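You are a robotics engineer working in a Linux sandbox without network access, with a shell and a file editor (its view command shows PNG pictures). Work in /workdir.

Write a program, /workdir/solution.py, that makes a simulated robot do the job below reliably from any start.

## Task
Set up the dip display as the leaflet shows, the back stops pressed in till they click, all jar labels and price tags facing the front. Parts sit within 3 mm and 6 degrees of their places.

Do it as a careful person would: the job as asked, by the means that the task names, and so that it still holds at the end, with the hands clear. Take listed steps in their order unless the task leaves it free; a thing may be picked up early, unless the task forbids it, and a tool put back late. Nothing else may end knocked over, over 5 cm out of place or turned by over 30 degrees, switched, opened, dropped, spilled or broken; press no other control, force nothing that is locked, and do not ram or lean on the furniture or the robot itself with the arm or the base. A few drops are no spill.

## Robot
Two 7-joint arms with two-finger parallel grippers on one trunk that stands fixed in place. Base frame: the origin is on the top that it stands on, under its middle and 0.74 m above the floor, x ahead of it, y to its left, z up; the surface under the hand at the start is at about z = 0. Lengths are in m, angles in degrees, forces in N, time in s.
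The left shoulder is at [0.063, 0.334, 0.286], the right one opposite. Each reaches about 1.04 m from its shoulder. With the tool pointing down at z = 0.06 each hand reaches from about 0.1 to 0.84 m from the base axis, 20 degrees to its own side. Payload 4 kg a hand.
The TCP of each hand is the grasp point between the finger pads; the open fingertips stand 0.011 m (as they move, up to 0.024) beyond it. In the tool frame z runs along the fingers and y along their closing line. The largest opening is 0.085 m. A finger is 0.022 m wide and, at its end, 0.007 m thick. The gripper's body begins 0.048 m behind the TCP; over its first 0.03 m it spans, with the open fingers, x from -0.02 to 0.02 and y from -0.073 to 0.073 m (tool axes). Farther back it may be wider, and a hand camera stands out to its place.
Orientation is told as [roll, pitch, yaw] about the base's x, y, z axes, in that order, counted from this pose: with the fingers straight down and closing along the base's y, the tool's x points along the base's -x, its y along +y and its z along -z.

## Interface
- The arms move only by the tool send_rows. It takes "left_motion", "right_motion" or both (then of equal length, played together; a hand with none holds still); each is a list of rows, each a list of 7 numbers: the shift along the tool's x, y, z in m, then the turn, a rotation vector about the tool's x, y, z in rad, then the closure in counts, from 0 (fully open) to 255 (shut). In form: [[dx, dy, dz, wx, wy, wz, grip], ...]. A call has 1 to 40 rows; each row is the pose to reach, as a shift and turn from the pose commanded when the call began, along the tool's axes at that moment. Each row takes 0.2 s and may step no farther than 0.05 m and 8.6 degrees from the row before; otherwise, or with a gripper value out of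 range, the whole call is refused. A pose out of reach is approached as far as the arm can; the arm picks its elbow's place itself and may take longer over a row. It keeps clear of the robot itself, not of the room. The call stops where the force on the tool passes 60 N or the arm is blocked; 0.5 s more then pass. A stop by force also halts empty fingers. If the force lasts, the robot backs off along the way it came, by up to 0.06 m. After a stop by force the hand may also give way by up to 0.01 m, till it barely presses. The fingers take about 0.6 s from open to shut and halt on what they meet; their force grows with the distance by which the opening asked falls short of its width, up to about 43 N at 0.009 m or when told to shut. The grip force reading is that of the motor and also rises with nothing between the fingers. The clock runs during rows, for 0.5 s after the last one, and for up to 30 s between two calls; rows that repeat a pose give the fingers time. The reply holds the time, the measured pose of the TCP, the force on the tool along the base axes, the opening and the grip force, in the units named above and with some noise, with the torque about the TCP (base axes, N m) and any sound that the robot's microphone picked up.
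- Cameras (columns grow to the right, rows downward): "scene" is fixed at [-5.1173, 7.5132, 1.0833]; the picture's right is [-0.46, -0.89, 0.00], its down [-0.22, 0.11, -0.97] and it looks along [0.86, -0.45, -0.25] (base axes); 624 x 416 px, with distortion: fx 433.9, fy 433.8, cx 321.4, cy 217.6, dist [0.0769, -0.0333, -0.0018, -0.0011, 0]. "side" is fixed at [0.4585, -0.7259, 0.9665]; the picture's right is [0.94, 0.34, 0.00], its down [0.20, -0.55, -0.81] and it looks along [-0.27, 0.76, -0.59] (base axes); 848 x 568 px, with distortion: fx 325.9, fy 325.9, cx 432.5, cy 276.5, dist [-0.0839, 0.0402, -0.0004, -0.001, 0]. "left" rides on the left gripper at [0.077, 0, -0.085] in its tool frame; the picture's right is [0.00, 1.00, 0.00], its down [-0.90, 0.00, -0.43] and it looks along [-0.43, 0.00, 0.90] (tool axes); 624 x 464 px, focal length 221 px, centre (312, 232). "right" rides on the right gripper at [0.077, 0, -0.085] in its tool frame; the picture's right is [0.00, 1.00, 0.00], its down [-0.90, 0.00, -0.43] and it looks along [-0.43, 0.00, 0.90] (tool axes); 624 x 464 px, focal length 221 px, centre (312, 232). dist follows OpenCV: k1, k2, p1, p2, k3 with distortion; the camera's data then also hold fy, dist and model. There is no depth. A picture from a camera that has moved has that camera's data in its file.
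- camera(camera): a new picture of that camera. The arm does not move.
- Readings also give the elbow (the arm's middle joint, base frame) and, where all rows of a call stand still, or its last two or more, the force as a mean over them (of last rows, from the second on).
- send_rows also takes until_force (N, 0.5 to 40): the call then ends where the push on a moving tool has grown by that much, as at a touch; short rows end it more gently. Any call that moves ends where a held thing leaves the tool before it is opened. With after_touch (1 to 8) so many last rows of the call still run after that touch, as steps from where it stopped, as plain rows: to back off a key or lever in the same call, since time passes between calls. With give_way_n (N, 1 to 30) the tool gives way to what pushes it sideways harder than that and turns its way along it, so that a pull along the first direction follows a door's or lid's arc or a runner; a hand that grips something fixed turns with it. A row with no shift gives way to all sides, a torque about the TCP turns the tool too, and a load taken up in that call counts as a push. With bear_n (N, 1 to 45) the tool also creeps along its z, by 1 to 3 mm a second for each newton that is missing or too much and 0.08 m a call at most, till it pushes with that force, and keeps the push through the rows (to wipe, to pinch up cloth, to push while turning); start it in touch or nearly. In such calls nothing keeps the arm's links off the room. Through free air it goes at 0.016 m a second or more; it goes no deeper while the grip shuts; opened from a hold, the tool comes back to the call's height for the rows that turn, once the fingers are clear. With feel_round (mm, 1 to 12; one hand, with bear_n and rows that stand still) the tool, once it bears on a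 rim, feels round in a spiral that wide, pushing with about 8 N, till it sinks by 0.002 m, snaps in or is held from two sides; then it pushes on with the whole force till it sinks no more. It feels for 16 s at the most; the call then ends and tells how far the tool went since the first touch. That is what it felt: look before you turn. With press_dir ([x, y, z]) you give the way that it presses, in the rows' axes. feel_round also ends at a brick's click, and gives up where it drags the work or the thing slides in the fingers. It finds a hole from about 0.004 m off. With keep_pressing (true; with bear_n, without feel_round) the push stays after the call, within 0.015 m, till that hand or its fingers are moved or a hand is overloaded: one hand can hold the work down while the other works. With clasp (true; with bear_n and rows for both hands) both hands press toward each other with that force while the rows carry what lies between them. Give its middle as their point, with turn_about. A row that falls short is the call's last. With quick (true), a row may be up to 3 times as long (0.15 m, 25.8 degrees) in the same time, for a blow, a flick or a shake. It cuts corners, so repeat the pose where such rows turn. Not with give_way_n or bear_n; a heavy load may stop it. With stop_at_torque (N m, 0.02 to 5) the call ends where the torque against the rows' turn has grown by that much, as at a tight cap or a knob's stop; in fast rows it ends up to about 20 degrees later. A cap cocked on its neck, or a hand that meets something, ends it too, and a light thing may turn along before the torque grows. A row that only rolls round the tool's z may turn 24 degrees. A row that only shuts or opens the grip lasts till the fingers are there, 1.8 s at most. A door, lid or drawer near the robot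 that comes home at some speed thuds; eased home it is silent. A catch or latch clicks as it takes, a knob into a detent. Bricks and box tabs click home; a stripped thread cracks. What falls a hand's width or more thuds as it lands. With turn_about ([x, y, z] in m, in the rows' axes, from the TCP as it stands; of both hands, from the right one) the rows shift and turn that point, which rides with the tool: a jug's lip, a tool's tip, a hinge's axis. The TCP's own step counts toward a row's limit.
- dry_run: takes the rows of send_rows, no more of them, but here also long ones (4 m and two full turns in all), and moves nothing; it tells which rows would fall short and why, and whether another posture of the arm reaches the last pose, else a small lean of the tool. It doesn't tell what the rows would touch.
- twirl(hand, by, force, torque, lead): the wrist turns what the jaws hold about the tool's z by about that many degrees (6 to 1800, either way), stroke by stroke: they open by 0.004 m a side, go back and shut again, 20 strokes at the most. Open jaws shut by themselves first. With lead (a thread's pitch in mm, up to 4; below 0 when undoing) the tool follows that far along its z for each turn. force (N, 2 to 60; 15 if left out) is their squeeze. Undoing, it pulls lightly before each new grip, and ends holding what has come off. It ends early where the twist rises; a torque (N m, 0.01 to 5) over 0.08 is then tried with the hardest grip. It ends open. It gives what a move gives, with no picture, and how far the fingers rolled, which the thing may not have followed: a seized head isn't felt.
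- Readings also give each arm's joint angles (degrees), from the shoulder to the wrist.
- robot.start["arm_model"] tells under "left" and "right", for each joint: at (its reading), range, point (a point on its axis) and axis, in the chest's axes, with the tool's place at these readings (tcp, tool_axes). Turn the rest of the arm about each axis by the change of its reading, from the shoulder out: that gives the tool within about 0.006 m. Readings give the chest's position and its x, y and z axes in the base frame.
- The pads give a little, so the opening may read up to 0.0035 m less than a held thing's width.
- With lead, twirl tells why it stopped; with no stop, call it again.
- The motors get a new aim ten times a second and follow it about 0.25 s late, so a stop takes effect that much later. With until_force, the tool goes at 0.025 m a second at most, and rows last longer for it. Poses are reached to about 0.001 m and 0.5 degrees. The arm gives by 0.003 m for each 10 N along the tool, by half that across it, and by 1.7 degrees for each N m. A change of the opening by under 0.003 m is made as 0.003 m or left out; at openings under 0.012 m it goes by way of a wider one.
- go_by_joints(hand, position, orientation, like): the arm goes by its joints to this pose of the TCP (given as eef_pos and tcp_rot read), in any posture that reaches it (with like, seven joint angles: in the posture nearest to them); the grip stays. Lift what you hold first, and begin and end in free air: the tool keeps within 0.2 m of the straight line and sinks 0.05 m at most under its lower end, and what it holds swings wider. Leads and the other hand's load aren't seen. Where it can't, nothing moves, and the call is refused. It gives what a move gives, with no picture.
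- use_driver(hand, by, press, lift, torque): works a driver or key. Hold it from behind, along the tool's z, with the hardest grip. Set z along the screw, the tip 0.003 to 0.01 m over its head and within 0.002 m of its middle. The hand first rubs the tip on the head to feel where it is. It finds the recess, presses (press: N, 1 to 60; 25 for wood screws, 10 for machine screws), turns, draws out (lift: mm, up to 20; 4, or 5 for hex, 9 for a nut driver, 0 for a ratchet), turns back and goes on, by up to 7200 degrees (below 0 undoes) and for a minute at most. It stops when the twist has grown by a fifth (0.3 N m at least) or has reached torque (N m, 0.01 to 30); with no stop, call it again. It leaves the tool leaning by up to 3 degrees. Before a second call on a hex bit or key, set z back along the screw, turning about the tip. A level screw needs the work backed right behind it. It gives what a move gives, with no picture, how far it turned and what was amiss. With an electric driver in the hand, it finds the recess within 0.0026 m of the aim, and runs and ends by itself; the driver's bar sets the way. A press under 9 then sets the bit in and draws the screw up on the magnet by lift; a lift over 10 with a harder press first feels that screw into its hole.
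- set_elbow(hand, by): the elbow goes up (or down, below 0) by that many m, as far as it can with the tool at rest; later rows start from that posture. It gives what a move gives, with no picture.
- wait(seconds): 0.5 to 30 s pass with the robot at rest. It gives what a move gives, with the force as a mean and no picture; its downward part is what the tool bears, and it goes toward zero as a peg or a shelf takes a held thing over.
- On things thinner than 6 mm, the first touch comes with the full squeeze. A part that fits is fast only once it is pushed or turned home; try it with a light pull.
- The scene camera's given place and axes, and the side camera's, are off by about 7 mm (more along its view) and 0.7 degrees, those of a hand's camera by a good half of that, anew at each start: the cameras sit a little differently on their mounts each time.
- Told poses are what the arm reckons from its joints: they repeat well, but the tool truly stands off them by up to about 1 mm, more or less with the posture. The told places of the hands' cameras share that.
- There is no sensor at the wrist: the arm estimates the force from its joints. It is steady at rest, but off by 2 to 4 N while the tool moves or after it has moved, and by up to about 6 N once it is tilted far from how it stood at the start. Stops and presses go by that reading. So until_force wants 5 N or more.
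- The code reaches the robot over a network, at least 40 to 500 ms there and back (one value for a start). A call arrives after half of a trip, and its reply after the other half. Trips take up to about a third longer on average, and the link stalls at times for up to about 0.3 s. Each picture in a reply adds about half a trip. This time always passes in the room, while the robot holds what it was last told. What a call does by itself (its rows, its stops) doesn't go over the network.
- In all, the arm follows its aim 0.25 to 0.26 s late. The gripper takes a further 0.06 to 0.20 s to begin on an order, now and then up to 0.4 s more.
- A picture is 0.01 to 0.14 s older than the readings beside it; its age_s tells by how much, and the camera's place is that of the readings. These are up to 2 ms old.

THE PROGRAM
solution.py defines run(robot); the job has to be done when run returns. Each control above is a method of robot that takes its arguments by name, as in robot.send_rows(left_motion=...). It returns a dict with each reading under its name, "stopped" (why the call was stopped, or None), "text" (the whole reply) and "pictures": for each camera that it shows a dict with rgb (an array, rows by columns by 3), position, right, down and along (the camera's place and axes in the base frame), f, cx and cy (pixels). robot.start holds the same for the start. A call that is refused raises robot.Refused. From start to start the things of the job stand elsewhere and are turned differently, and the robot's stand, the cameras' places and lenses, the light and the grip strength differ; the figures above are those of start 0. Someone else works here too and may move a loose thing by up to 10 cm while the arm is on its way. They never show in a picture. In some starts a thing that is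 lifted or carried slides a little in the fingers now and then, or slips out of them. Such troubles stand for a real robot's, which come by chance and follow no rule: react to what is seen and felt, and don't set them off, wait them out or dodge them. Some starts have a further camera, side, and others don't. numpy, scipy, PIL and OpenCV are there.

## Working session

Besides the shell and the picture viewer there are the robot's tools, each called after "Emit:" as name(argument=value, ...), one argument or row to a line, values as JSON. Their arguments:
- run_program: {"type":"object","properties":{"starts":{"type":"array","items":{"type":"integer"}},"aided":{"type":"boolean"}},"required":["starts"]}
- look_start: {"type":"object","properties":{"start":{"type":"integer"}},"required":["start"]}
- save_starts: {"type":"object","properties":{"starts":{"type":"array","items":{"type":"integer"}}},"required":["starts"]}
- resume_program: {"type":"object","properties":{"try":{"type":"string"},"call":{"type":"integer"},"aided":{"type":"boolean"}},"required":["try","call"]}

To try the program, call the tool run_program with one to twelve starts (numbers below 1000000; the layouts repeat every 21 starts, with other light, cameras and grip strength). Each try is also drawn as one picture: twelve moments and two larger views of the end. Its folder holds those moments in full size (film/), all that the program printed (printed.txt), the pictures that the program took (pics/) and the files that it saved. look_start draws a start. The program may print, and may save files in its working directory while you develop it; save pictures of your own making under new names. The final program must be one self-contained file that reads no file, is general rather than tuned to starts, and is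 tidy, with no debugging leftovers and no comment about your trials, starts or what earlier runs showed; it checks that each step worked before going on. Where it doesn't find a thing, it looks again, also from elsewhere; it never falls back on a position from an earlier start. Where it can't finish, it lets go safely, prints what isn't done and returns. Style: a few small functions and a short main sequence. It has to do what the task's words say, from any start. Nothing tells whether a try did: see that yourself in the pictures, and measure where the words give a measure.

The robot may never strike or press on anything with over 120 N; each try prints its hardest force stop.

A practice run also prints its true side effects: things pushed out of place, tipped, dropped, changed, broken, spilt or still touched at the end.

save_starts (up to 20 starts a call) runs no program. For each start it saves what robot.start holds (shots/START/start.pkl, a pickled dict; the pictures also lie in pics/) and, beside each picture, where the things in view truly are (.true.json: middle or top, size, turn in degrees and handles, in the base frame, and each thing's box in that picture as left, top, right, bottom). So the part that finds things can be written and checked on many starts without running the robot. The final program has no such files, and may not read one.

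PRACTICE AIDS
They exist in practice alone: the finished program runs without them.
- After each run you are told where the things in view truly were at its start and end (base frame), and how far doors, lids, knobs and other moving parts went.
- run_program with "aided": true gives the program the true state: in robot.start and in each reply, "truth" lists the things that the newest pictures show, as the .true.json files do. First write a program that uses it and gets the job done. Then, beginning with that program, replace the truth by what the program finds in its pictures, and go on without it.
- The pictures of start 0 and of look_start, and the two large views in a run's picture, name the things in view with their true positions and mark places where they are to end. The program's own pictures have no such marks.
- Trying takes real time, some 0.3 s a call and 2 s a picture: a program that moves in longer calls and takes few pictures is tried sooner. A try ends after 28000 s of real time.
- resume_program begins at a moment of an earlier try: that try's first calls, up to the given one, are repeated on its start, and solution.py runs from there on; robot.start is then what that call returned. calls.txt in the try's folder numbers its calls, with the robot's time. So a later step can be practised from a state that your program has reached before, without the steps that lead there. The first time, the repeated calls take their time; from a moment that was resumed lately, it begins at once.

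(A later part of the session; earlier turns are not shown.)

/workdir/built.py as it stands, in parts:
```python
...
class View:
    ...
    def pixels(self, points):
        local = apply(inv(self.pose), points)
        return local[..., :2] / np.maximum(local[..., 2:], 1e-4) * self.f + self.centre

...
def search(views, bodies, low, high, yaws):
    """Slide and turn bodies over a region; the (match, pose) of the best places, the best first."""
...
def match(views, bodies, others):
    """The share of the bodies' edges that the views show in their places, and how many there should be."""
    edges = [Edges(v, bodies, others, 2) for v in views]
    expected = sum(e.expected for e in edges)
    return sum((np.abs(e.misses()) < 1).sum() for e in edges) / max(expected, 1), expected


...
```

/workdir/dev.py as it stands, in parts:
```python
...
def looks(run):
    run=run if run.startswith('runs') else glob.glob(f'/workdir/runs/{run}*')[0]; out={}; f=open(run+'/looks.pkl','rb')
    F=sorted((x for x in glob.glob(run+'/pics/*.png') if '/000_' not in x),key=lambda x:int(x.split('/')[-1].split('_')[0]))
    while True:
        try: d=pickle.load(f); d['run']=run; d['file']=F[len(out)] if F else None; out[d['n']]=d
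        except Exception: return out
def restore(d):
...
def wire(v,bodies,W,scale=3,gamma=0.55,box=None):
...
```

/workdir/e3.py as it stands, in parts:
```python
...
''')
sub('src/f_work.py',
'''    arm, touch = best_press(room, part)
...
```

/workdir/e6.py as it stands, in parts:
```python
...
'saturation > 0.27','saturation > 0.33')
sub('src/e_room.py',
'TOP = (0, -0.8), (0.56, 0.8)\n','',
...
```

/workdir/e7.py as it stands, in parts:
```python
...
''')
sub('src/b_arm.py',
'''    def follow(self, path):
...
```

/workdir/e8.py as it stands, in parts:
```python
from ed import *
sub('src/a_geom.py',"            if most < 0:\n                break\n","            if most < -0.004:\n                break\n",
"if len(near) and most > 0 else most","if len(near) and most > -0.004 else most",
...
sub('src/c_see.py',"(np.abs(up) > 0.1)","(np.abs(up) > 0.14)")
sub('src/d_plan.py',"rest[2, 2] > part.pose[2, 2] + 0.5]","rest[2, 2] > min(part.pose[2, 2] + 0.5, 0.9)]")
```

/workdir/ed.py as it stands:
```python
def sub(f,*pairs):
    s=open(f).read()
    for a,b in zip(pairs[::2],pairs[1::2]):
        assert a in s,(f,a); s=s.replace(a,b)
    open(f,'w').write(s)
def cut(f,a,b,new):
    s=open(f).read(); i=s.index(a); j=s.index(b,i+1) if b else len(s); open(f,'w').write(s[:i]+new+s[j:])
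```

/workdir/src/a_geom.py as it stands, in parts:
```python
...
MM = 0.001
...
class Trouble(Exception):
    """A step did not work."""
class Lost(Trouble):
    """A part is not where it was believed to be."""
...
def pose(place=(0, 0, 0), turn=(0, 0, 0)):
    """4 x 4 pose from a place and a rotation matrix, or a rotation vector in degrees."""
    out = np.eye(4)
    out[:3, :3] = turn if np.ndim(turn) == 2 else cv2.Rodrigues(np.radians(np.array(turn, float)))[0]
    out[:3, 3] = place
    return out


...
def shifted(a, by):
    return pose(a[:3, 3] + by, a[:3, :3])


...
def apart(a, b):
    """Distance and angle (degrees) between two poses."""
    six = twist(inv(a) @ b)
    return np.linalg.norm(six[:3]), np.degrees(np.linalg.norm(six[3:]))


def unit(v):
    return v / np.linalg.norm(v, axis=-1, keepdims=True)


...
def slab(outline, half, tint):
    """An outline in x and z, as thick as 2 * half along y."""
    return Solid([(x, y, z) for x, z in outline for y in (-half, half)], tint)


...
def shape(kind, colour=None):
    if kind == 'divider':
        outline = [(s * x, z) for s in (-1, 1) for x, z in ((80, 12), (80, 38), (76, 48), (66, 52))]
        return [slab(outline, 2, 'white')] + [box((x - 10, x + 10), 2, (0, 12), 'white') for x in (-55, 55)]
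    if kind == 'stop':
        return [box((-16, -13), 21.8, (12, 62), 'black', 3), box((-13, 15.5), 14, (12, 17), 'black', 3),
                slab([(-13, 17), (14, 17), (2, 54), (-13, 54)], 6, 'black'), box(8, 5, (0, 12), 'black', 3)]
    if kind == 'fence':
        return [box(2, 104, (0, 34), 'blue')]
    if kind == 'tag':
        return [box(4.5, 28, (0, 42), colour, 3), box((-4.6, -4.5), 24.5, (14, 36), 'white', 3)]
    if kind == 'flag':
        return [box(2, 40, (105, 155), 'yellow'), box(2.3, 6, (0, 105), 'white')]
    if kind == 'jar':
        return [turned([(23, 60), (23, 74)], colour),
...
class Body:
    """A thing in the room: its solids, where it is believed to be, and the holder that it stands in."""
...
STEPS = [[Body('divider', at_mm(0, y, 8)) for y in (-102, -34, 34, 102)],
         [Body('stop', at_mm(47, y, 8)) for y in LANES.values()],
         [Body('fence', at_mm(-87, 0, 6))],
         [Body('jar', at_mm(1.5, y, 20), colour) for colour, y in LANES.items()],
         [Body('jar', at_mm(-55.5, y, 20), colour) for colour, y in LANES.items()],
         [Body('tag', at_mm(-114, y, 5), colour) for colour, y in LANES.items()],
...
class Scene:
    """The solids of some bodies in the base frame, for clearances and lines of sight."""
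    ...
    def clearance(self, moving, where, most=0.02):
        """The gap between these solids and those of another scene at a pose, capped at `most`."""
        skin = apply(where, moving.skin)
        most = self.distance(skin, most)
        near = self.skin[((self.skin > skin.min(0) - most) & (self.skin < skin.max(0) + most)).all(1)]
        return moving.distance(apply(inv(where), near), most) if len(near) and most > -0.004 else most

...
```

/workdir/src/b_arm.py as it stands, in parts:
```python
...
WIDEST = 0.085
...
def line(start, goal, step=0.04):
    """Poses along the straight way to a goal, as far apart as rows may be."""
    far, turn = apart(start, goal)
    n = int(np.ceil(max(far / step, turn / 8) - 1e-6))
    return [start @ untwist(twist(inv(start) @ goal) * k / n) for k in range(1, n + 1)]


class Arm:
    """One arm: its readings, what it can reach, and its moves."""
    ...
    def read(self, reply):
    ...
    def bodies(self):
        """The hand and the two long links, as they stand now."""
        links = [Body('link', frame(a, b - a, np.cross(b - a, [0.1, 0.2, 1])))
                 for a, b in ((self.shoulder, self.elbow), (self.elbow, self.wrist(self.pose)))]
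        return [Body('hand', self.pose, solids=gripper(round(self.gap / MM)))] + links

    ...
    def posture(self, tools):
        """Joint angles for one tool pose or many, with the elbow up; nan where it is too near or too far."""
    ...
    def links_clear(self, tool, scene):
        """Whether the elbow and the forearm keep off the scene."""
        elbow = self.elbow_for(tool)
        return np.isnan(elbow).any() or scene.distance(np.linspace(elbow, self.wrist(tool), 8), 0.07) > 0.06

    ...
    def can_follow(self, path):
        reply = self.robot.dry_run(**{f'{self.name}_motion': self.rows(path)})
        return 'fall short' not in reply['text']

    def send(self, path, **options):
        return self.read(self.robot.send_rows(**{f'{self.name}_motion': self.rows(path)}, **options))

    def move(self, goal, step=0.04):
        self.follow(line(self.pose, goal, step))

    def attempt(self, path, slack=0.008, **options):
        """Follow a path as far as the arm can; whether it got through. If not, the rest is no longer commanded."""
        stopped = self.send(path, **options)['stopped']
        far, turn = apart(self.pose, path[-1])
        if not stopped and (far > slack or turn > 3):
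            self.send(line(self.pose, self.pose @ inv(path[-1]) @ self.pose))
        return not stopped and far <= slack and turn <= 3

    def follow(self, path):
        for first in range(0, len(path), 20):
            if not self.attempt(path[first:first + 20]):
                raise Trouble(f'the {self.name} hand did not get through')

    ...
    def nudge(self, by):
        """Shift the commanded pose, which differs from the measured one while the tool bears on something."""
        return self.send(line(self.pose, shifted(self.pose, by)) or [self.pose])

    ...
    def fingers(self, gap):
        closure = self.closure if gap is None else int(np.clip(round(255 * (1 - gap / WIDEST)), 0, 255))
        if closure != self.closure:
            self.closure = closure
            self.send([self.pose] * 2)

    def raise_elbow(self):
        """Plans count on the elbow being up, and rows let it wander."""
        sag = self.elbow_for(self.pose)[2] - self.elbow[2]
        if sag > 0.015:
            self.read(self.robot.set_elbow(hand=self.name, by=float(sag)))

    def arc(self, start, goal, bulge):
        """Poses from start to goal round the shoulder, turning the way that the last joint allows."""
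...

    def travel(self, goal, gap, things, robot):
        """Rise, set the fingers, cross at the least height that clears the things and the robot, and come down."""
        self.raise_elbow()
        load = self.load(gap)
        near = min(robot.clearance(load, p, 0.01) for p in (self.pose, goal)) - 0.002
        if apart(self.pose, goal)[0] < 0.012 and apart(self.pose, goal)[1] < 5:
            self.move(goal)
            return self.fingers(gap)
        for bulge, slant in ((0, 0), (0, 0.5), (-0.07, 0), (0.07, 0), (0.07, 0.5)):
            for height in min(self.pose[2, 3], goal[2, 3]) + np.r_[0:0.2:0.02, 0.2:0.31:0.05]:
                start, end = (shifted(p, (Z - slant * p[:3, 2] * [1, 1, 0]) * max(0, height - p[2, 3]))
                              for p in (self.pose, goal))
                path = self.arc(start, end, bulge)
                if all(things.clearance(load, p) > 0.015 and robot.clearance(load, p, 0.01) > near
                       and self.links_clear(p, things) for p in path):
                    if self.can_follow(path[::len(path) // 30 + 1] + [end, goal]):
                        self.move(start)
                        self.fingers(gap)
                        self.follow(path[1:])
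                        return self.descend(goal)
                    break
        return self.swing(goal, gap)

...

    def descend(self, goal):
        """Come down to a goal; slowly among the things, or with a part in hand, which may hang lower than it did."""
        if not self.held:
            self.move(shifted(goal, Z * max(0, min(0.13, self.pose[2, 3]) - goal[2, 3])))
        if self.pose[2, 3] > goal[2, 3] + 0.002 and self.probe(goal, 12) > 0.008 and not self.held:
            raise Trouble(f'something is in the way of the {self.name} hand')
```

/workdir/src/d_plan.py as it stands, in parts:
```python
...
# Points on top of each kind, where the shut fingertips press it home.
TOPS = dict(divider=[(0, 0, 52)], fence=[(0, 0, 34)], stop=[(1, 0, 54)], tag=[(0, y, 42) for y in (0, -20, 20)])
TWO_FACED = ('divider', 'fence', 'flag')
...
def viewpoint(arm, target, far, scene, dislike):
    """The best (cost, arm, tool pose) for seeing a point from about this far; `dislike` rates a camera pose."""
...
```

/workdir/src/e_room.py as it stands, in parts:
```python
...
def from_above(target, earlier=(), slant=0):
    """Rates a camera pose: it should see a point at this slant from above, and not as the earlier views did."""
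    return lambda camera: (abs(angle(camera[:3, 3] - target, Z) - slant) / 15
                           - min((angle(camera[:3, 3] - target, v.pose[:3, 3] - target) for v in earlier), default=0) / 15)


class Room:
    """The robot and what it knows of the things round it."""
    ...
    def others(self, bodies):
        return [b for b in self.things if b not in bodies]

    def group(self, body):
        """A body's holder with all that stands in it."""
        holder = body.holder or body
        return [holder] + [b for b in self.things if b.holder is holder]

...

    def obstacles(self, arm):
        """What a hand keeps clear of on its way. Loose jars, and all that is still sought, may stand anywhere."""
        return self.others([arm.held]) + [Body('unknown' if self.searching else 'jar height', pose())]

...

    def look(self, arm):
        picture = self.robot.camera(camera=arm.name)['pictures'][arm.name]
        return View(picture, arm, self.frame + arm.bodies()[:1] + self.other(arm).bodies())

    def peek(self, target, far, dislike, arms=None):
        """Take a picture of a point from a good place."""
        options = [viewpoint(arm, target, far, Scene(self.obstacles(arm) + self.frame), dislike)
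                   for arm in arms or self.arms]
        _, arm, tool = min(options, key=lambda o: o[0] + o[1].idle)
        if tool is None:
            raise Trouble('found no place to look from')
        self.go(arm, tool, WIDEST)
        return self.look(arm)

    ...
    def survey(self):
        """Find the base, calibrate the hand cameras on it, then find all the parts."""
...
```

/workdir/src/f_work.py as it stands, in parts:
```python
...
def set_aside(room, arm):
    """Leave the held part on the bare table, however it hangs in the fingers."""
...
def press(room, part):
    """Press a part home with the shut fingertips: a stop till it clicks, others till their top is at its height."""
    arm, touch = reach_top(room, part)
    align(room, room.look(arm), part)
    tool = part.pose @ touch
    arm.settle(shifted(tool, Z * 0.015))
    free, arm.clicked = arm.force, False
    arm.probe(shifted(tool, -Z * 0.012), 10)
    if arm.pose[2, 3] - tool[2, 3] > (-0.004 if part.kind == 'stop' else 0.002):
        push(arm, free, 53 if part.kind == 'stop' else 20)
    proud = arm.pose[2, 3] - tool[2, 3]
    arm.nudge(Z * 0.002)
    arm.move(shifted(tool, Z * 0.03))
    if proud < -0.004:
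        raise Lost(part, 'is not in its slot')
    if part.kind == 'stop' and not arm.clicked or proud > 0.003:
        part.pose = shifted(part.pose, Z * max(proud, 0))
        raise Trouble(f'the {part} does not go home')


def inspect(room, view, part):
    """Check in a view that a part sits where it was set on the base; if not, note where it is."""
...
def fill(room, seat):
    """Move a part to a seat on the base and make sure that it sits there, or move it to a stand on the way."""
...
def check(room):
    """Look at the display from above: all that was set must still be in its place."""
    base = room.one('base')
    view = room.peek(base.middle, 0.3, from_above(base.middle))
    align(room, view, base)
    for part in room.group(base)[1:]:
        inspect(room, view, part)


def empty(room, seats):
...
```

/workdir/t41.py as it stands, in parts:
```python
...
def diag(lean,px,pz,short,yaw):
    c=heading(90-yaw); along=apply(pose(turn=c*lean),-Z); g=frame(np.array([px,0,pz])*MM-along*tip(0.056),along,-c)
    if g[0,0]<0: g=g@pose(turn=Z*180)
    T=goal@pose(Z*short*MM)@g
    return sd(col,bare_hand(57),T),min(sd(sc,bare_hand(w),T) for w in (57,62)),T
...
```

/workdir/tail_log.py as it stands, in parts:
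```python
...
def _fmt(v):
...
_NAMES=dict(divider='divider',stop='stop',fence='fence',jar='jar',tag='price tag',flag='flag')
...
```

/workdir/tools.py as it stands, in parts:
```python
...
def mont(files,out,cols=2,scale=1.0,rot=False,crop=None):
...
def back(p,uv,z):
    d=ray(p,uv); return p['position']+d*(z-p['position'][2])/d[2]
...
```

```bash
cd /workdir; grep -n -B22 "does not go home" runs/026_start70/log.txt | head -26 | cut -c1-200; grep -n "out of reach, approached" -B8 -A22 runs/026_start70/texts.txt | grep -v "joint angles\|chest\|elbow\|torque\|grip_force\|right_" | cut -c1-260 | head -40; grep -l "out of reach, approached" runs/*/texts.txt
```

```text
113-> fill #251 t=355 stop@[ 47. -68.   8.]/0
114- = next_move stop@[ 250.1 -350.1    6. ]/-4 [ 336.8 -168.2    7.3]/0.0 -> 2.08 stop@[ 250.1 -350.1    6. ]/-4 right grasp(w12 [ 4.  0. 50.] lean10) [ 336.8 -168.2    7.3]/0.0 (0.2s)
115- = next_move stop@[ 244.9 -424.9    6. ]/-4 [ 336.8 -168.2    7.3]/0.0 -> 1.63 stop@[ 244.9 -424.9    6. ]/-4 right grasp(w12 [ 4.  0. 50.] lean10) [ 336.8 -168.2    7.3]/0.0 (0.1s)
116- = next_move stop@[ 239.7 -499.7    6. ]/-4 [ 336.8 -168.2    7.3]/0.0 -> 6.95 stop@[ 239.7 -499.7    6. ]/-4 right grasp(w3 [-14.  19.  76.] lean10) [ 336.8 -168.2    7.3]/0.0 (0.6s)
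117- > pick #251 t=355 right stop@[ 244.9 -424.9    6. ]/-4 grasp(w12 [ 4.  0. 50.] lean10)
118-      #256 t=364 send_rows right 12 [ 256.2 -425.5  100.7] F [0.7, 0.1, 1.8] gap 0.0223  
119-  look #257 right (pick) stop true-est [-0.6 -1.1  0. ] yaw -0.0 tilt 0; yellow jar true-est [ 0.2 -3.4  0. ] yaw 24.7 tilt 0
120-  = align stop@[ 244.9 -424.9    6. ]/-4 -> [-0.8 -1.1  0.7]/0.1 (0.1s)
121-      #259 t=367 send_rows right 10 [ 248.6 -425.4   55.6] F [2.0, 0.7, 0.7] gap 0.0223  
122- > put #264 t=373 right [ 336.8 -168.2    7.3]/0.0
123-      #268 t=381 send_rows right 12 [ 342.4 -169.3  105.5] F [0.7, -0.5, -0.3] gap 0.0119  
124-  look #269 right (put) stop* true-est [ -90.1 -181.8  -49.3] yaw -4.0 tilt 0; yellow jar true-est [ 0.2 -3.4  0. ] yaw 24.7 tilt 0
125-  = align base@[ 289.8 -100.2   -0.6]/0 -> [ 0.1 -0.1  0.2]/-0.0 (0.1s)
126-      #274 t=387 send_rows right 12 [ 340.2 -168.7   59. ] F [0.6, 0.6, 3.0] gap 0.0119 stopped in row 12 (right hand): touch 
127-  = insert right [ 339.8 -168.6   57.6]/0.0 0 -> None (0.0s)
128- > press #276 t=390 stop@[ 336.7 -168.4    7.4]/-0
129-      #282 t=395 send_rows right 12 [ 338.1 -168.9  115.5] F [1.0, 0.3, 0.9] gap 0.0  
130-  look #283 right (press) stop true-est [ -87.5 -182.5   -1.4] yaw -4.0 tilt 0; yellow jar true-est [ 0.2 -3.4  0. ] yaw 24.7 tilt 0
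131-  = align stop@[ 336.7 -168.4    7.4]/-0 -> [ 0.3  0.1 -0.2]/-0.1 (0.2s)
132-      #287 t=399 send_rows right 10 [ 338.2 -168.7   89.2] F [1.3, -0.6, 1.8] gap 0.0 stopped in row 5 (right hand): touch 
133-      #288 t=400 send_rows right  [ 338.7 -168.3   88.9] F [-0.1, -1.8, 12.7] gap 0.0  
134-      #289 t=401 send_rows right  [ 338.5 -168.5   87.8] F [-2.1, -1.3, 24.1] gap 0.0  ['heard: snap']
135: !! press: Trouble the stop does not go home
136:!! fill: Trouble the stop does not go home
137:Mishap: the stop does not go home
--
12904:right hand out of reach, approached as far as the arm can: row 1
12908-every row is in reach
12910-t: 1168.5
12911-left_eef_pos: [-0.0633, 0.6683, 0.3407]
12912-left_tcp_rot: [0.0, 0.2, -70.0]
12913-left_ft_force: [-0.2, -1.5, -2.5]
12915-left_finger_gap: 0.0853
--
14839-left_eef_pos: [0.1814, -0.3963, 0.1299]
14840-left_tcp_rot: [-0.4, 11.2, 86.1]
14841-left_ft_force: [-2.1, -2.1, -2.9]
14843-left_finger_gap: 0.0094
14847:left hand out of reach, approached as far as the arm can: row 2 (row 2: the arm would meet the other arm; short by 0.027 m and 0.0 degrees)
14856-left joints allow a turn about the tool's z of: [50.0, -10.0]
14859---- 903 send_rows [('left_motion', 5)]
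14860-t: 1334.9
14861-left_eef_pos: [0.1815, -0.4049, 0.0435]
14862-left_tcp_rot: [-0.5, 13.0, 86.1]
14863-left_ft_force: [-3.1, -0.1, 1.6]
14865-left_finger_gap: 0.0086
--
15946-left_eef_pos: [0.1874, -0.3234, 0.222]
15947-left_tcp_rot: [-0.3, 5.4, 86.2]
15948-left_ft_force: [-1.3, 0.1, -2.5]
15950-left_finger_gap: 0.0086
15954:left hand out of reach, approached as far as the arm can: row 4 (row 4: the arm would meet the other arm; short by 0.007 m and 0.0 degrees)
15963-left joints allow a turn about the tool's z of: [0.0, -10.0]
15966-stops so far: 1, the hardest at 107 N
15967---- 959 send_rows [('left_motion', 2)]
15968-t: 1421.8
15969-left_eef_pos: [0.1875, -0.3236, 0.1449]
15970-left_tcp_rot: [-0.4, 5.6, 86.3]
15971-left_ft_force: [-3.5, -0.7, -2.2]
15973-left_finger_gap: 0.0086
runs/017_start22/texts.txt
runs/020_start26/texts.txt
runs/024_start49/texts.txt
runs/025_start49/texts.txt
runs/026_start70/texts.txt
runs/026_start73/texts.txt
```

```bash
cd /workdir; grep -H "^Mishap.*slipped" runs/*/log.txt | sed 's/runs.//; s/.log.txt//' | cut -c1-100; echo; grep -H "left the tool" runs/*/texts.txt | cut -c1-170; ls runs/026_start75; python - <<'E'
import pickle,glob
from dev import looks
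L=looks('026_start75')
seen={}
for n,d in L.items():
    for t in d['truth']:
        if 'stop' in t['name']: seen[tuple(t['centre'])]=t
for t in seen.values(): print(t['centre'],t['foot_top_z'],t.get('size'),t['yaw'],t['tilt'])
E
```

```text
026_start77:Mishap: the divider has slipped out of the fingers

runs/017_start21/texts.txt:stopped in row 4 (left hand): the held thing left the tool; the commanded pose is now the measured one
runs/017_start28/texts.txt:stopped in row 3 (right hand): the held thing left the tool; the commanded pose is now the measured one
runs/017_start28/texts.txt:stopped in row 4 (right hand): the held thing left the tool; the commanded pose is now the measured one
runs/018_start22/texts.txt:stopped in row 4 (right hand): the held thing left the tool; the commanded pose is now the measured one
runs/018_start22/texts.txt:stopped in row 11 (left hand): the held thing left the tool; the commanded pose is now the measured one
runs/020_start22/texts.txt:stopped in row 4 (right hand): the held thing left the tool; the commanded pose is now the measured one
runs/020_start22/texts.txt:stopped in row 3 (right hand): the held thing left the tool; the commanded pose is now the measured one
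runs/026_start77/texts.txt:stopped in row 9 (left hand): the held thing left the tool; the commanded pose is now the measured one
calls.txt
film
film.png
log.txt
looks.pkl
pics
printed.txt
solution.py
texts.txt
[0.225, -0.457, 0.037] [0.006, 0.068] [0.044, 0.032, 0.062] -84.0 0
[0.339, -0.202, 0.087] [0.056, 0.119] [0.044, 0.032, 0.062] -90.0 0
[0.337, -0.2, 0.04] [0.009, 0.071] [0.044, 0.032, 0.062] -90.0 0
[0.337, -0.2, 0.039] [0.008, 0.07] [0.044, 0.032, 0.062] -90.0 0
```

```bash
cd /workdir; python - <<'E'
import re,glob,numpy as np
for f in sorted(glob.glob('runs/*/log.txt')):
    n=0; out=[]
    for l in open(f):
        m=re.search(r'\(put\).*?((?:red |green |yellow )?\w+)\* true-est \[([^\]]*)\] yaw (\S+) tilt (\d+)',l)
        if m:
            d=np.array(m[2].split(),float)
            if np.linalg.norm(d)<45:
                n+=1
                if abs(d[2])>2.5 or int(m[4])>2: out.append(f'{m[1]} {d[2]:.0f}/{m[4]}')
    if n: print(f[5:-8],n,out)
E
for r in 017_start21 017_start28 018_start22 020_start22; do echo == $r; grep -B7 "left the tool" runs/$r/log.txt | grep "> pick\|> put\|left the tool" | sed 's/  */ /g' | cut -c1-150; done
```

```text
010_start21 1 []
010_start23 5 []
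012_start22 6 []
012_start23 4 ['divider -8/1']
012_start26 6 []
013_start21 4 ['divider -4/0']
013_start23 5 []
013_start26 12 ['red jar 4/1', 'yellow jar 4/2', 'green jar 3/1']
013_start28 2 ['divider -6/0']
016_start21 6 ['divider -6/0', 'divider -4/0', 'stop -2/3', 'fence -4/4']
016_start22 13 ['stop -3/7', 'fence -4/0']
016_start23 11 ['divider -7/0', 'yellow jar 3/0']
016_start28 8 ['fence -8/0']
017_start21 21 ['red tag 4/4', 'red tag -2/7', 'yellow tag -2/4', 'yellow tag -2/3', 'yellow tag 4/5', 'flag -12/3']
017_start22 15 ['fence -4/1']
017_start24 19 ['divider -3/1', 'divider -24/1', 'yellow tag 4/5', 'yellow tag 4/5', 'yellow tag 4/4', 'green tag -0/6']
017_start25 17 ['yellow tag 6/3', 'green tag -0/7']
017_start27 19 ['yellow tag -3/1', 'yellow tag 6/6', 'green tag -1/6']
017_start28 14 ['divider -6/0']
018_start22 14 ['green jar -4/0', 'red jar -11/5']
018_start26 8 []
018_start45 16 ['green tag 1/7']
020_start22 16 ['green tag -4/1', 'red tag -4/6']
020_start26 18 ['red jar 3/0']
021_start45 65 ['fence 3/2', 'fence 2/4', 'fence 2/4', 'fence 3/2', 'fence 3/0', 'fence 2/4', 'flag -3/0']
022_start22 1 []
022_start26 10 []
023_start22 17 ['stop -2/3', 'fence -4/3']
023_start26 18 []
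024_start44 3 []
024_start49 3 []
025_start44 5 []
025_start49 3 []
026_start64 5 []
026_start70 17 ['yellow tag 15/4', 'red tag -2/6', 'yellow tag -4/2']
026_start73 16 []
026_start75 17 []
026_start77 5 []
026_start78 17 ['red tag -0/6']
== 017_start21
 > pick #338 t=528 left red jar@[ 335.7 -194.9 0. ]/-39 grasp(w46 [ 0. 0. 83.] lean0)
 #350 t=547 send_rows left [ 335.6 -195.9 106.3] F [0.7, -0.5, 1.1] gap 0.0116 stopped in row 4 (left hand): the held thing left the tool; the command
== 017_start28
 > pick #478 t=845 right yellow jar@[ 344.8 -491. -0. ]/24 grasp(w46 [ 0. 0. 83.] lean0)
 > put #489 t=864 right grasp(w46 [ 0. 0. 83.] lean0) [234.3 -99.9 19.8]/0.0 [234.3 -99.9 19.8]/0.0
 #491 t=866 send_rows right [ 344.7 -492.2 207.8] F [-0.6, 0.8, -1.5] gap 0.0 stopped in row 3 (right hand): the held thing left the tool; the command
 > pick #501 t=882 right red jar@[ 501. -438.1 -0. ]/78 grasp(w46 [-4. 4. 82.] lean20)
 > put #514 t=904 right grasp(w46 [-4. 4. 82.] lean20) [234.3 -31.9 19.8]/0.0 [234.3 -31.9 19.8]/0.0
 #516 t=906 send_rows right [ 496.3 -442.3 239.4] F [0.0, -1.5, -3.9] gap 0.0287 stopped in row 4 (right hand): the held thing left the tool; the comm
 !! put: Trouble the right hand did not get through: stopped in row 4 (right hand): the held thing left the tool; the commanded pose is now the measur
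== 018_start22
 > pick #419 t=563 right yellow jar@[ 388.4 -426.5 -0. ]/3 grasp(w46 [ 2. 1. 82.] lean10)
 #432 t=581 send_rows right [ 391.7 -425.4 106.5] F [0.1, 0.4, -1.6] gap 0.0017 stopped in row 4 (right hand): the held thing left the tool; the comma
 > put #724 t=1116 left [360. 240. 0.]/60.0
 #727 t=1121 send_rows left 12 [364.7 248.3 103.2] F [-1.7, -0.3, -1.2] gap 0.0155 stopped in row 11 (left hand): the held thing left the tool; the co
== 020_start22
 > pick #450 t=597 right red jar@[ 284.5 -545.2 -0. ]/-42 grasp(w46 [ 2. 2. 82.] lean10)
 #462 t=614 send_rows right [ 286.9 -546.1 106. ] F [1.1, 2.1, -1.7] gap 0.0337 stopped in row 4 (right hand): the held thing left the tool; the comma
 > pick #555 t=768 right yellow jar@[ 268.2 -642.5 -0. ]/16 grasp(w46 [ 5. 3. 82.] lean20)
 > put #567 t=783 right [ 184.5 -250.8 19.9]/-0.1
 #569 t=784 send_rows right [ 272.2 -638. 205.2] F [1.3, -0.1, -2.0] gap 0.0 stopped in row 3 (right hand): the held thing left the tool; the commande
```

```bash
cd /workdir; cat > t55.py <<'E'
from dev import *
ims=[]
for run in ('026_start64','026_start75'):
    L=looks(run); done=0
    for n,d in L.items():
        v,W,h=restore(d); S=[b for b in W if b.kind=='stop' and b.seat]
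        if (d['who']=='peek' and len(S)==3 and done==0) or (d['who']=='press' and len(S)==2 and done==0 and run[-2:]=='75'):
            c=v.pixels(np.mean([b.middle for b in S],0)).astype(int); c=np.clip(c,60,v.size-60); box=(c[0]-60,c[1]-60,c[0]+60,c[1]+60)
            ims+= [wire(v,[],W,4,box=box),wire(v,S,W,4,box=box)]; done=1
            print(run,n,[np.round(match([v],[b],[o for o in W if o is not b]),2) for b in S])
mont(ims,'m1.png',2)
E
OMP_NUM_THREADS=1 python t55.py
```

```text
026_start64 366 [array([ 0.26, 82.  ]), array([ 0.25, 69.  ]), array([ 0.4, 93. ])]
026_start75 391 [array([ 0.51, 89.  ]), array([ 0.13, 54.  ])]
```

View /workdir/m1.png

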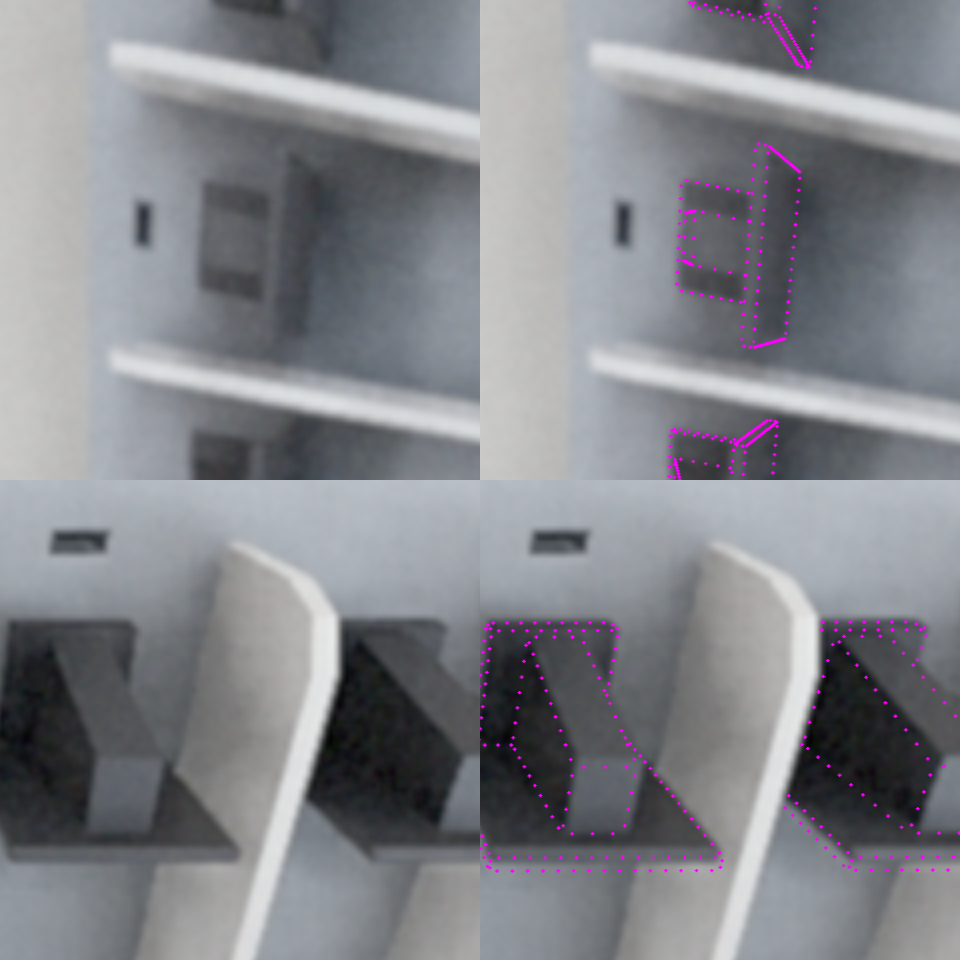

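```bash
cd /workdir; grep -n -B24 -A6 "#903 " runs/026_start70/log.txt | sed 's/  */ /g; s/send_rows //' | cut -c1-230 | grep -v "= align"; grep -c "> swing" runs/02[3-6]*/log.txt | tr '\n' ' ' | sed 's/runs.//g; s/.log.txt//g'
```

```text
447- > pick #853 t=1268 left green tag@[399.2 121.3 -0. ]/-30 grasp(w56 [ 1. 0. 52.] lean1)
448- #858 t=1277 left 12 [399.1 120.7 97.6] F [-3.1, 0.3, -1.5] gap 0.0612 
449- look #859 left (pick) green tag true-est [-0.1 -0.3 0. ] yaw -0.1 tilt 0
451- #861 t=1280 left 10 [399.8 120.6 51.5] F [1.0, -0.5, -1.8] gap 0.0612 
452- > put #866 t=1286 left [ 176.1 -168.2 5. ]/-0.0
453- #870 t=1295 left 12 [ 177.7 -168.5 90.2] F [-1.7, -0.3, -1.3] gap 0.0562 
454- look #871 left (put) green tag* true-est [ 0.7 -0.6 0.9] yaw 0.2 tilt 0
456- #876 t=1301 left 12 [ 177. -167.4 56.6] F [-1.9, -0.4, 0.5] gap 0.0562 stopped in row 10 (left hand): touch 
457- = insert left [ 177.3 -167.4 57. ]/-0.0 2.78e-17 -> None (0.0s)
458- > press #878 t=1303 green tag@[ 176.1 -167.3 4.9]/-0
459- look #881 left (press) green tag true-est [-0.1 -0.7 0.1] yaw 0.0 tilt 0
461- #885 t=1311 left 10 [ 176.8 -168.3 70.6] F [-2.4, 0.3, -1.1] gap 0.0 stopped in row 6 (left hand): touch 
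462-> fill #887 t=1312 yellow tag@[-114. 0. 5.]/0
463- = next_move yellow tag@[ 180.7 -420.3 4.9]/-4 [176.3 -99.2 5.2]/-0.1 -> 4.34 yellow tag@[ 180.7 -420.3 4.9]/-4 left grasp(w9 [ 0. 26. 54.] lean11) [176.3 -99.2 5.2]/-0.1 (1.8s)
464- > pick #887 t=1312 left yellow tag@[ 180.7 -420.3 4.9]/-4 grasp(w9 [ 0. 26. 54.] lean11)
465- #893 t=1323 left 12 [ 182.4 -385.9 103. ] F [-1.0, -1.2, -2.3] gap 0.0187 
466- look #894 left (pick) yellow tag true-est [-1.6 -0.7 0.1] yaw -0.2 tilt 0
468- #896 t=1326 left 10 [ 182.5 -396. 59.5] F [-1.5, 0.0, -0.3] gap 0.0187 
469- > put #901 t=1332 left [176.3 -99.2 5.2]/-0.1
470- > swing #901 t=1332 left [173.3 -70.3 89. ]/-90.7 None
471: #903 t=1335 left [ 181.5 -404.9 43.5] F [-3.1, -0.1, 1.6] gap 0.0086 stopped in row 5 (left hand): the force on the tool passed its limit at 107 N (the readings are from after the stop) 
472- #904 t=1338 go_by_joints left [173.3 -70.1 360.5] F [-2.2, -0.8, -2.8] gap 0.0086 
473- #905 t=1350 left 12 [173.9 -68.7 87.9] F [-1.5, -1.5, -3.1] gap 0.0086 
474- look #907 left (put) yellow tag* true-est [-1.3 8. 15.3] yaw -0.1 tilt 4
476- #912 t=1356 left 12 [174.7 -73.6 61.3] F [-0.9, -0.9, -1.7] gap 0.0086 
477- = insert left [174.2 -72.7 61.8]/-90.5 0.00205 -> None (0.0s)
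023_start22:0 023_start26:1 024_start44:0 024_start49:3 025_start44:1 025_start49:2 026_start64:0 026_start70:3 026_start73:3 026_start75:0 026_start77:0 026_start78:0 
```

```bash
cd /workdir; cp -r src src_bak4; python - <<'E'
from ed import *
sub('src/a_geom.py',"slab([(-13, 17), (14, 17), (2, 54), (-13, 54)], 6, 'black')","slab([(-13, 17), (14, 17), (2, 56), (-13, 56)], 6, 'black')")
sub('src/d_plan.py',"stop=[(1, 0, 54)]","stop=[(1, 0, 56)]")
cut('src/b_arm.py','    def attempt(','    def follow(','''    def attempt(self, path, slack=0.008, **options):
        """Follow a path as far as the arm can; whether it got through. It doesn't keep pushing on what held it back."""
        reply = self.send(path, **options)
        far, turn = apart(self.pose, path[-1])
        if not reply['stopped'] and 'out of reach' not in reply['text'] and slack < far < 0.02:
            self.nudge((self.pose - path[-1])[:3, 3])
        return not reply['stopped'] and far <= slack and turn <= 3

''')
cut('src/b_arm.py','    def travel(','    def descend(','''    def raised(self, tool, height, slant, load, things):
        """A tool pose lifted to a height and drawn away from a near shoulder by a share of that, if things leave room."""
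        away = (tool[:3, 3] - np.abs(self.shoulder) * [1, np.sign(tool[1, 3]), 1]) * [1, 1, 0]
        above = shifted(tool, Z * max(0, height - tool[2, 3]))
        aside = shifted(above, slant * unit(away) * (above - tool)[2, 3])
        if not slant or np.linalg.norm(away) > 0.25:
            return above
        least = things.clearance(load, tool, 0.004) - MM
        return aside if all(things.clearance(load, p, 0.004) > least for p in line(tool, aside, 0.015)) else above

    def travel(self, goal, gap, things, guard, robot):
        """Rise, set the fingers, cross at the least height that clears things, guard and robot, and come down."""
        self.raise_elbow()
        if apart(self.pose, goal)[0] < 0.012 and apart(self.pose, goal)[1] < 5:
            self.move(goal)
            return self.fingers(gap)
        load, things, below, robot = self.load(gap), Scene(things), Scene(things + [guard]), Scene(robot)
        near = min(robot.clearance(load, p, 0.01) for p in (self.pose, goal)) - 0.002
        for bulge, slant in ((0, 0), (0, 0.5), (-0.07, 0), (0.07, 0), (0.07, 0.5), (0, 1), (0.07, 1)):
            for height in min(self.pose[2, 3], goal[2, 3]) + np.r_[0:0.2:0.02, 0.2:0.31:0.05]:
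                start, end = (self.raised(p, height, slant, load, things) for p in (self.pose, goal))
                path = self.arc(start, end, bulge)
                if all(below.clearance(load, p) > 0.015 and robot.clearance(load, p, 0.01) > near
                       and self.links_clear(p, below) for p in path):
                    if self.can_follow(path[::len(path) // 30 + 1] + [end, goal]):
                        self.move(start)
                        self.fingers(gap)
                        self.follow(path[1:])
                        return self.descend(goal)
                    break
        return self.swing(goal, gap, load, things)

    def swing(self, goal, gap, load, things):
        """Change the arm's posture high above the table, then come down to the goal."""
        high = 0.36 if self.held else 0.3
        starts = [self.raised(self.pose, high - less, slant, load, things) for less in (0.06, 0.1) for slant in (0, 0.5, 1)]
        self.attempt(line(self.pose, next((p for p in starts if self.can_follow([p])), starts[0])) or [self.pose])
        self.fingers(gap)
        ends = (self.raised(goal, height, slant, load, things) for height in (high, 0.25, 0.2) for slant in (0, 0.5))
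        for end in (p for p in ends if np.isfinite(self.posture(p)).all()):
            turn = Rotation.from_matrix(end[:3, :3] @ np.diag([-1., 1, -1])).as_euler('xyz', degrees=True)
            with contextlib.suppress(self.robot.Refused):
                self.read(self.robot.go_by_joints(hand=self.name, position=end[:3, 3].tolist(),
                                                  orientation=turn.tolist(), like=self.posture(end).tolist()))
                return self.descend(goal)
        raise Trouble(f'the {self.name} hand finds no way')

''')
sub('src/b_arm.py','''        if not self.held:
            self.move(shifted(goal, Z * max(0, min(0.13, self.pose[2, 3]) - goal[2, 3])))
''','''        if not self.held and self.pose[2, 3] > max(0.131, goal[2, 3] + MM):
            share = min(1, (self.pose[2, 3] - 0.13) / (self.pose - goal)[2, 3])
            self.move(shifted(goal, (1 - share) * (self.pose - goal)[:3, 3]))
''')
cut('src/e_room.py','    def obstacles(','    def look(','''    def guard(self):
        """The layer that a hand keeps above on its way: loose jars, and all that is still sought, may stand anywhere."""
        return Body('unknown' if self.searching else 'jar height', pose())

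    def go(self, arm, tool, gap=None):
        """Bring a hand to a pose and opening, with the other hand out of the way unless it holds something out."""
        other = self.other(arm)
        for mover, *goal in [(other, other.rest, WIDEST)] * (not other.idle and not other.held) + [(arm, tool, gap)]:
            mover.travel(*goal, self.others([mover.held]), self.guard(), self.frame + self.other(mover).bodies())

''')
sub('src/e_room.py','''        options = [viewpoint(arm, target, far, Scene(self.obstacles(arm) + self.frame), dislike)
                   for arm in arms or self.arms]
''','''        scene = Scene(self.things + self.frame + [self.guard()])
        options = [viewpoint(arm, target, far, scene, dislike) for arm in arms or self.arms]
''')
sub('src/f_work.py','''    if proud < -0.004:
        raise Lost(part, 'is not in its slot')
    if part.kind == 'stop' and not arm.clicked or proud > 0.003:
''','''    if proud < -0.006 and not arm.clicked:
        raise Lost(part, 'is not in its slot')
    if not arm.clicked if part.kind == 'stop' else proud > 0.003:
''','''    for part in room.group(base)[1:]:
        inspect(room, view, part)
''','''    for part in room.group(base)[1:]:
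        if part.kind != 'stop':
            inspect(room, view, part)
''',"> (-0.004 if part.kind == 'stop' else 0.002)","> (-0.006 if part.kind == 'stop' else 0.002)")
E
cat > tail_collect.py <<'E'
_rng=np.random.default_rng()
_follow0=Arm.follow
def _follow1(arm,path):
    if arm.held and getattr(arm,'doom',0) and len(path)>1 and sys._getframe(1).f_code.co_name=='travel':
        arm.doom=0; _follow0(arm,path[:_rng.integers(1,len(path)+1)]); part=arm.held; arm.held=None
        print('INJECT drop',_fmt(part)); arm.fingers(arm.width+0.008); raise Lost(part,'was dropped on purpose')
    _follow0(arm,path)
Arm.follow=_follow1
def _run(robot):
    room=Room(robot); room.survey()
    k=_rng.integers(0,4)
    for seat in STEPS[0][:k]:
        with contextlib.suppress(Trouble): fill(room,seat)
    for seat in (STEPS[0][k],STEPS[1][_rng.integers(3)],STEPS[2][0],STEPS[6][0],STEPS[5][_rng.integers(3)],STEPS[3][_rng.integers(3)]):
        try:
            for a in room.arms: a.doom=1
            fill(room,seat)
        except Lost as e:
            part=e.part
            if 'purpose' not in str(e): continue
            room.things=room.others([part]); room.searching=True
            spot=part.middle*[1,1,0]; print('LOST',part,spot)
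            room.peek(spot,0.3,from_above(spot))
            T=[t for t in _S.truth if _NAMES[part.kind] in t['name'] and (part.colour or '') in t['name'] and all(np.linalg.norm(b.middle-t['centre'])>0.012 for b in room.things if b.kind==part.kind)]
            print('TRUTH',[(t['centre'],t['yaw'],t['tilt']) for t in T])
            aim=np.array(T[0]['centre']) if T else spot; close=[]
            with contextlib.suppress(Trouble):
                for _ in range(3): close.append(room.peek(aim,0.26,from_above(aim,close,30)))
            room.searching=False; print('DONE')
        except Trouble as e:
            print('Mishap',e)
            for a in room.arms:
                if a.held: room.things=room.others([set_aside(room,a)])
E
python mk.py tail_log.py tail_collect.py; python -c "import solution"; cat t50.py
```

```text
from dev import *
import built, time
built.DEBUG=len(sys.argv)>3
def cases(run):
    "(part name, top view n, close view ns)"
    L=looks(run); log=open(L[next(iter(L))]['run']+'/log.txt').read().split('\n'); out=[]
    import re
    for i,l in enumerate(log):
        if l.strip().startswith('> refind'):
            name=re.search(r't=\d+ (.*?)@',l).group(1); ns=[]
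            for m in log[i+1:]:
                if m.startswith('>') or '(sweep)' in m or len(ns)==4: break
                if 'look #' in m: ns.append(int(re.search(r'#(\d+)',m).group(1)))
            if len(ns)==4: out.append((name,ns))
    return L,out
class R(Room):
    def __init__(s,W): s.things=W; s.frame=[]
ims=[]
for run in sys.argv[1].split(','):
  L,C=cases(run)
  for k,(name,ns) in enumerate(C):
    if len(sys.argv)>2 and sys.argv[2]!='all' and str(k) not in sys.argv[2]: continue
    V=[restore(L[n])[0] for n in ns]; W=restore(L[ns[0]])[1]; w=name.split(); part=Body(w[-1],pose(),w[0] if len(w)>1 else None)
    t=time.process_time()
    eye=V[0].pose[:3,3]
    mid=patch_middle(V[:1],[stray_patch(V[0],part,W)],eye[:2]-0.25,eye[:2]+0.25)
    if mid is None: print(run,k,name,'no patch'); continue
    f=R(W).resting(V[1:],part,mid); m=match(V[1:],[f],W) if f else (0,0)
    T=[t for n in ns for t in L[n]['truth'] if w[-1] in t['name'] and w[0] in t['name']]
    c=(lambda S:apply(f.pose,(S.low.min(0)+S.high.max(0))/2))(Scene([f.at(pose())])) if f else mid
    T=min(T,key=lambda t:np.linalg.norm(t['centre']-c))
    print(run,k,name,'top',np.round(mid*1000),'match %.2f %d'%m,f and (np.round(c*1000,1),round(yaw_of(f.pose)),f.pose[2,:3].round(2)),'| true',np.round(np.array(T['centre'])*1000,1),T['yaw']+90,T['tilt'],'%.1fs'%(time.process_time()-t))
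    for v in V:
        u=v.pixels(np.array(T['centre'])).astype(int).clip(0,v.size); im=wire(v,[f],W+[f],2,0.8) if f else cv2.resize(v.rgb[...,::-1].astype('u1'),None,fx=2,fy=2)
        M=cv2.resize((stray_patch(v,part,W)>0).astype('u1'),None,fx=2,fy=2,interpolation=0); cv2.drawContours(im,cv2.findContours(M,0,1)[0],-1,(255,255,0),1)
        ims.append(np.pad(im,((100,100),(100,100),(0,0)))[2*u[1]:2*u[1]+200,2*u[0]:2*u[0]+200])
mont(ims,'m1.png',8)
```

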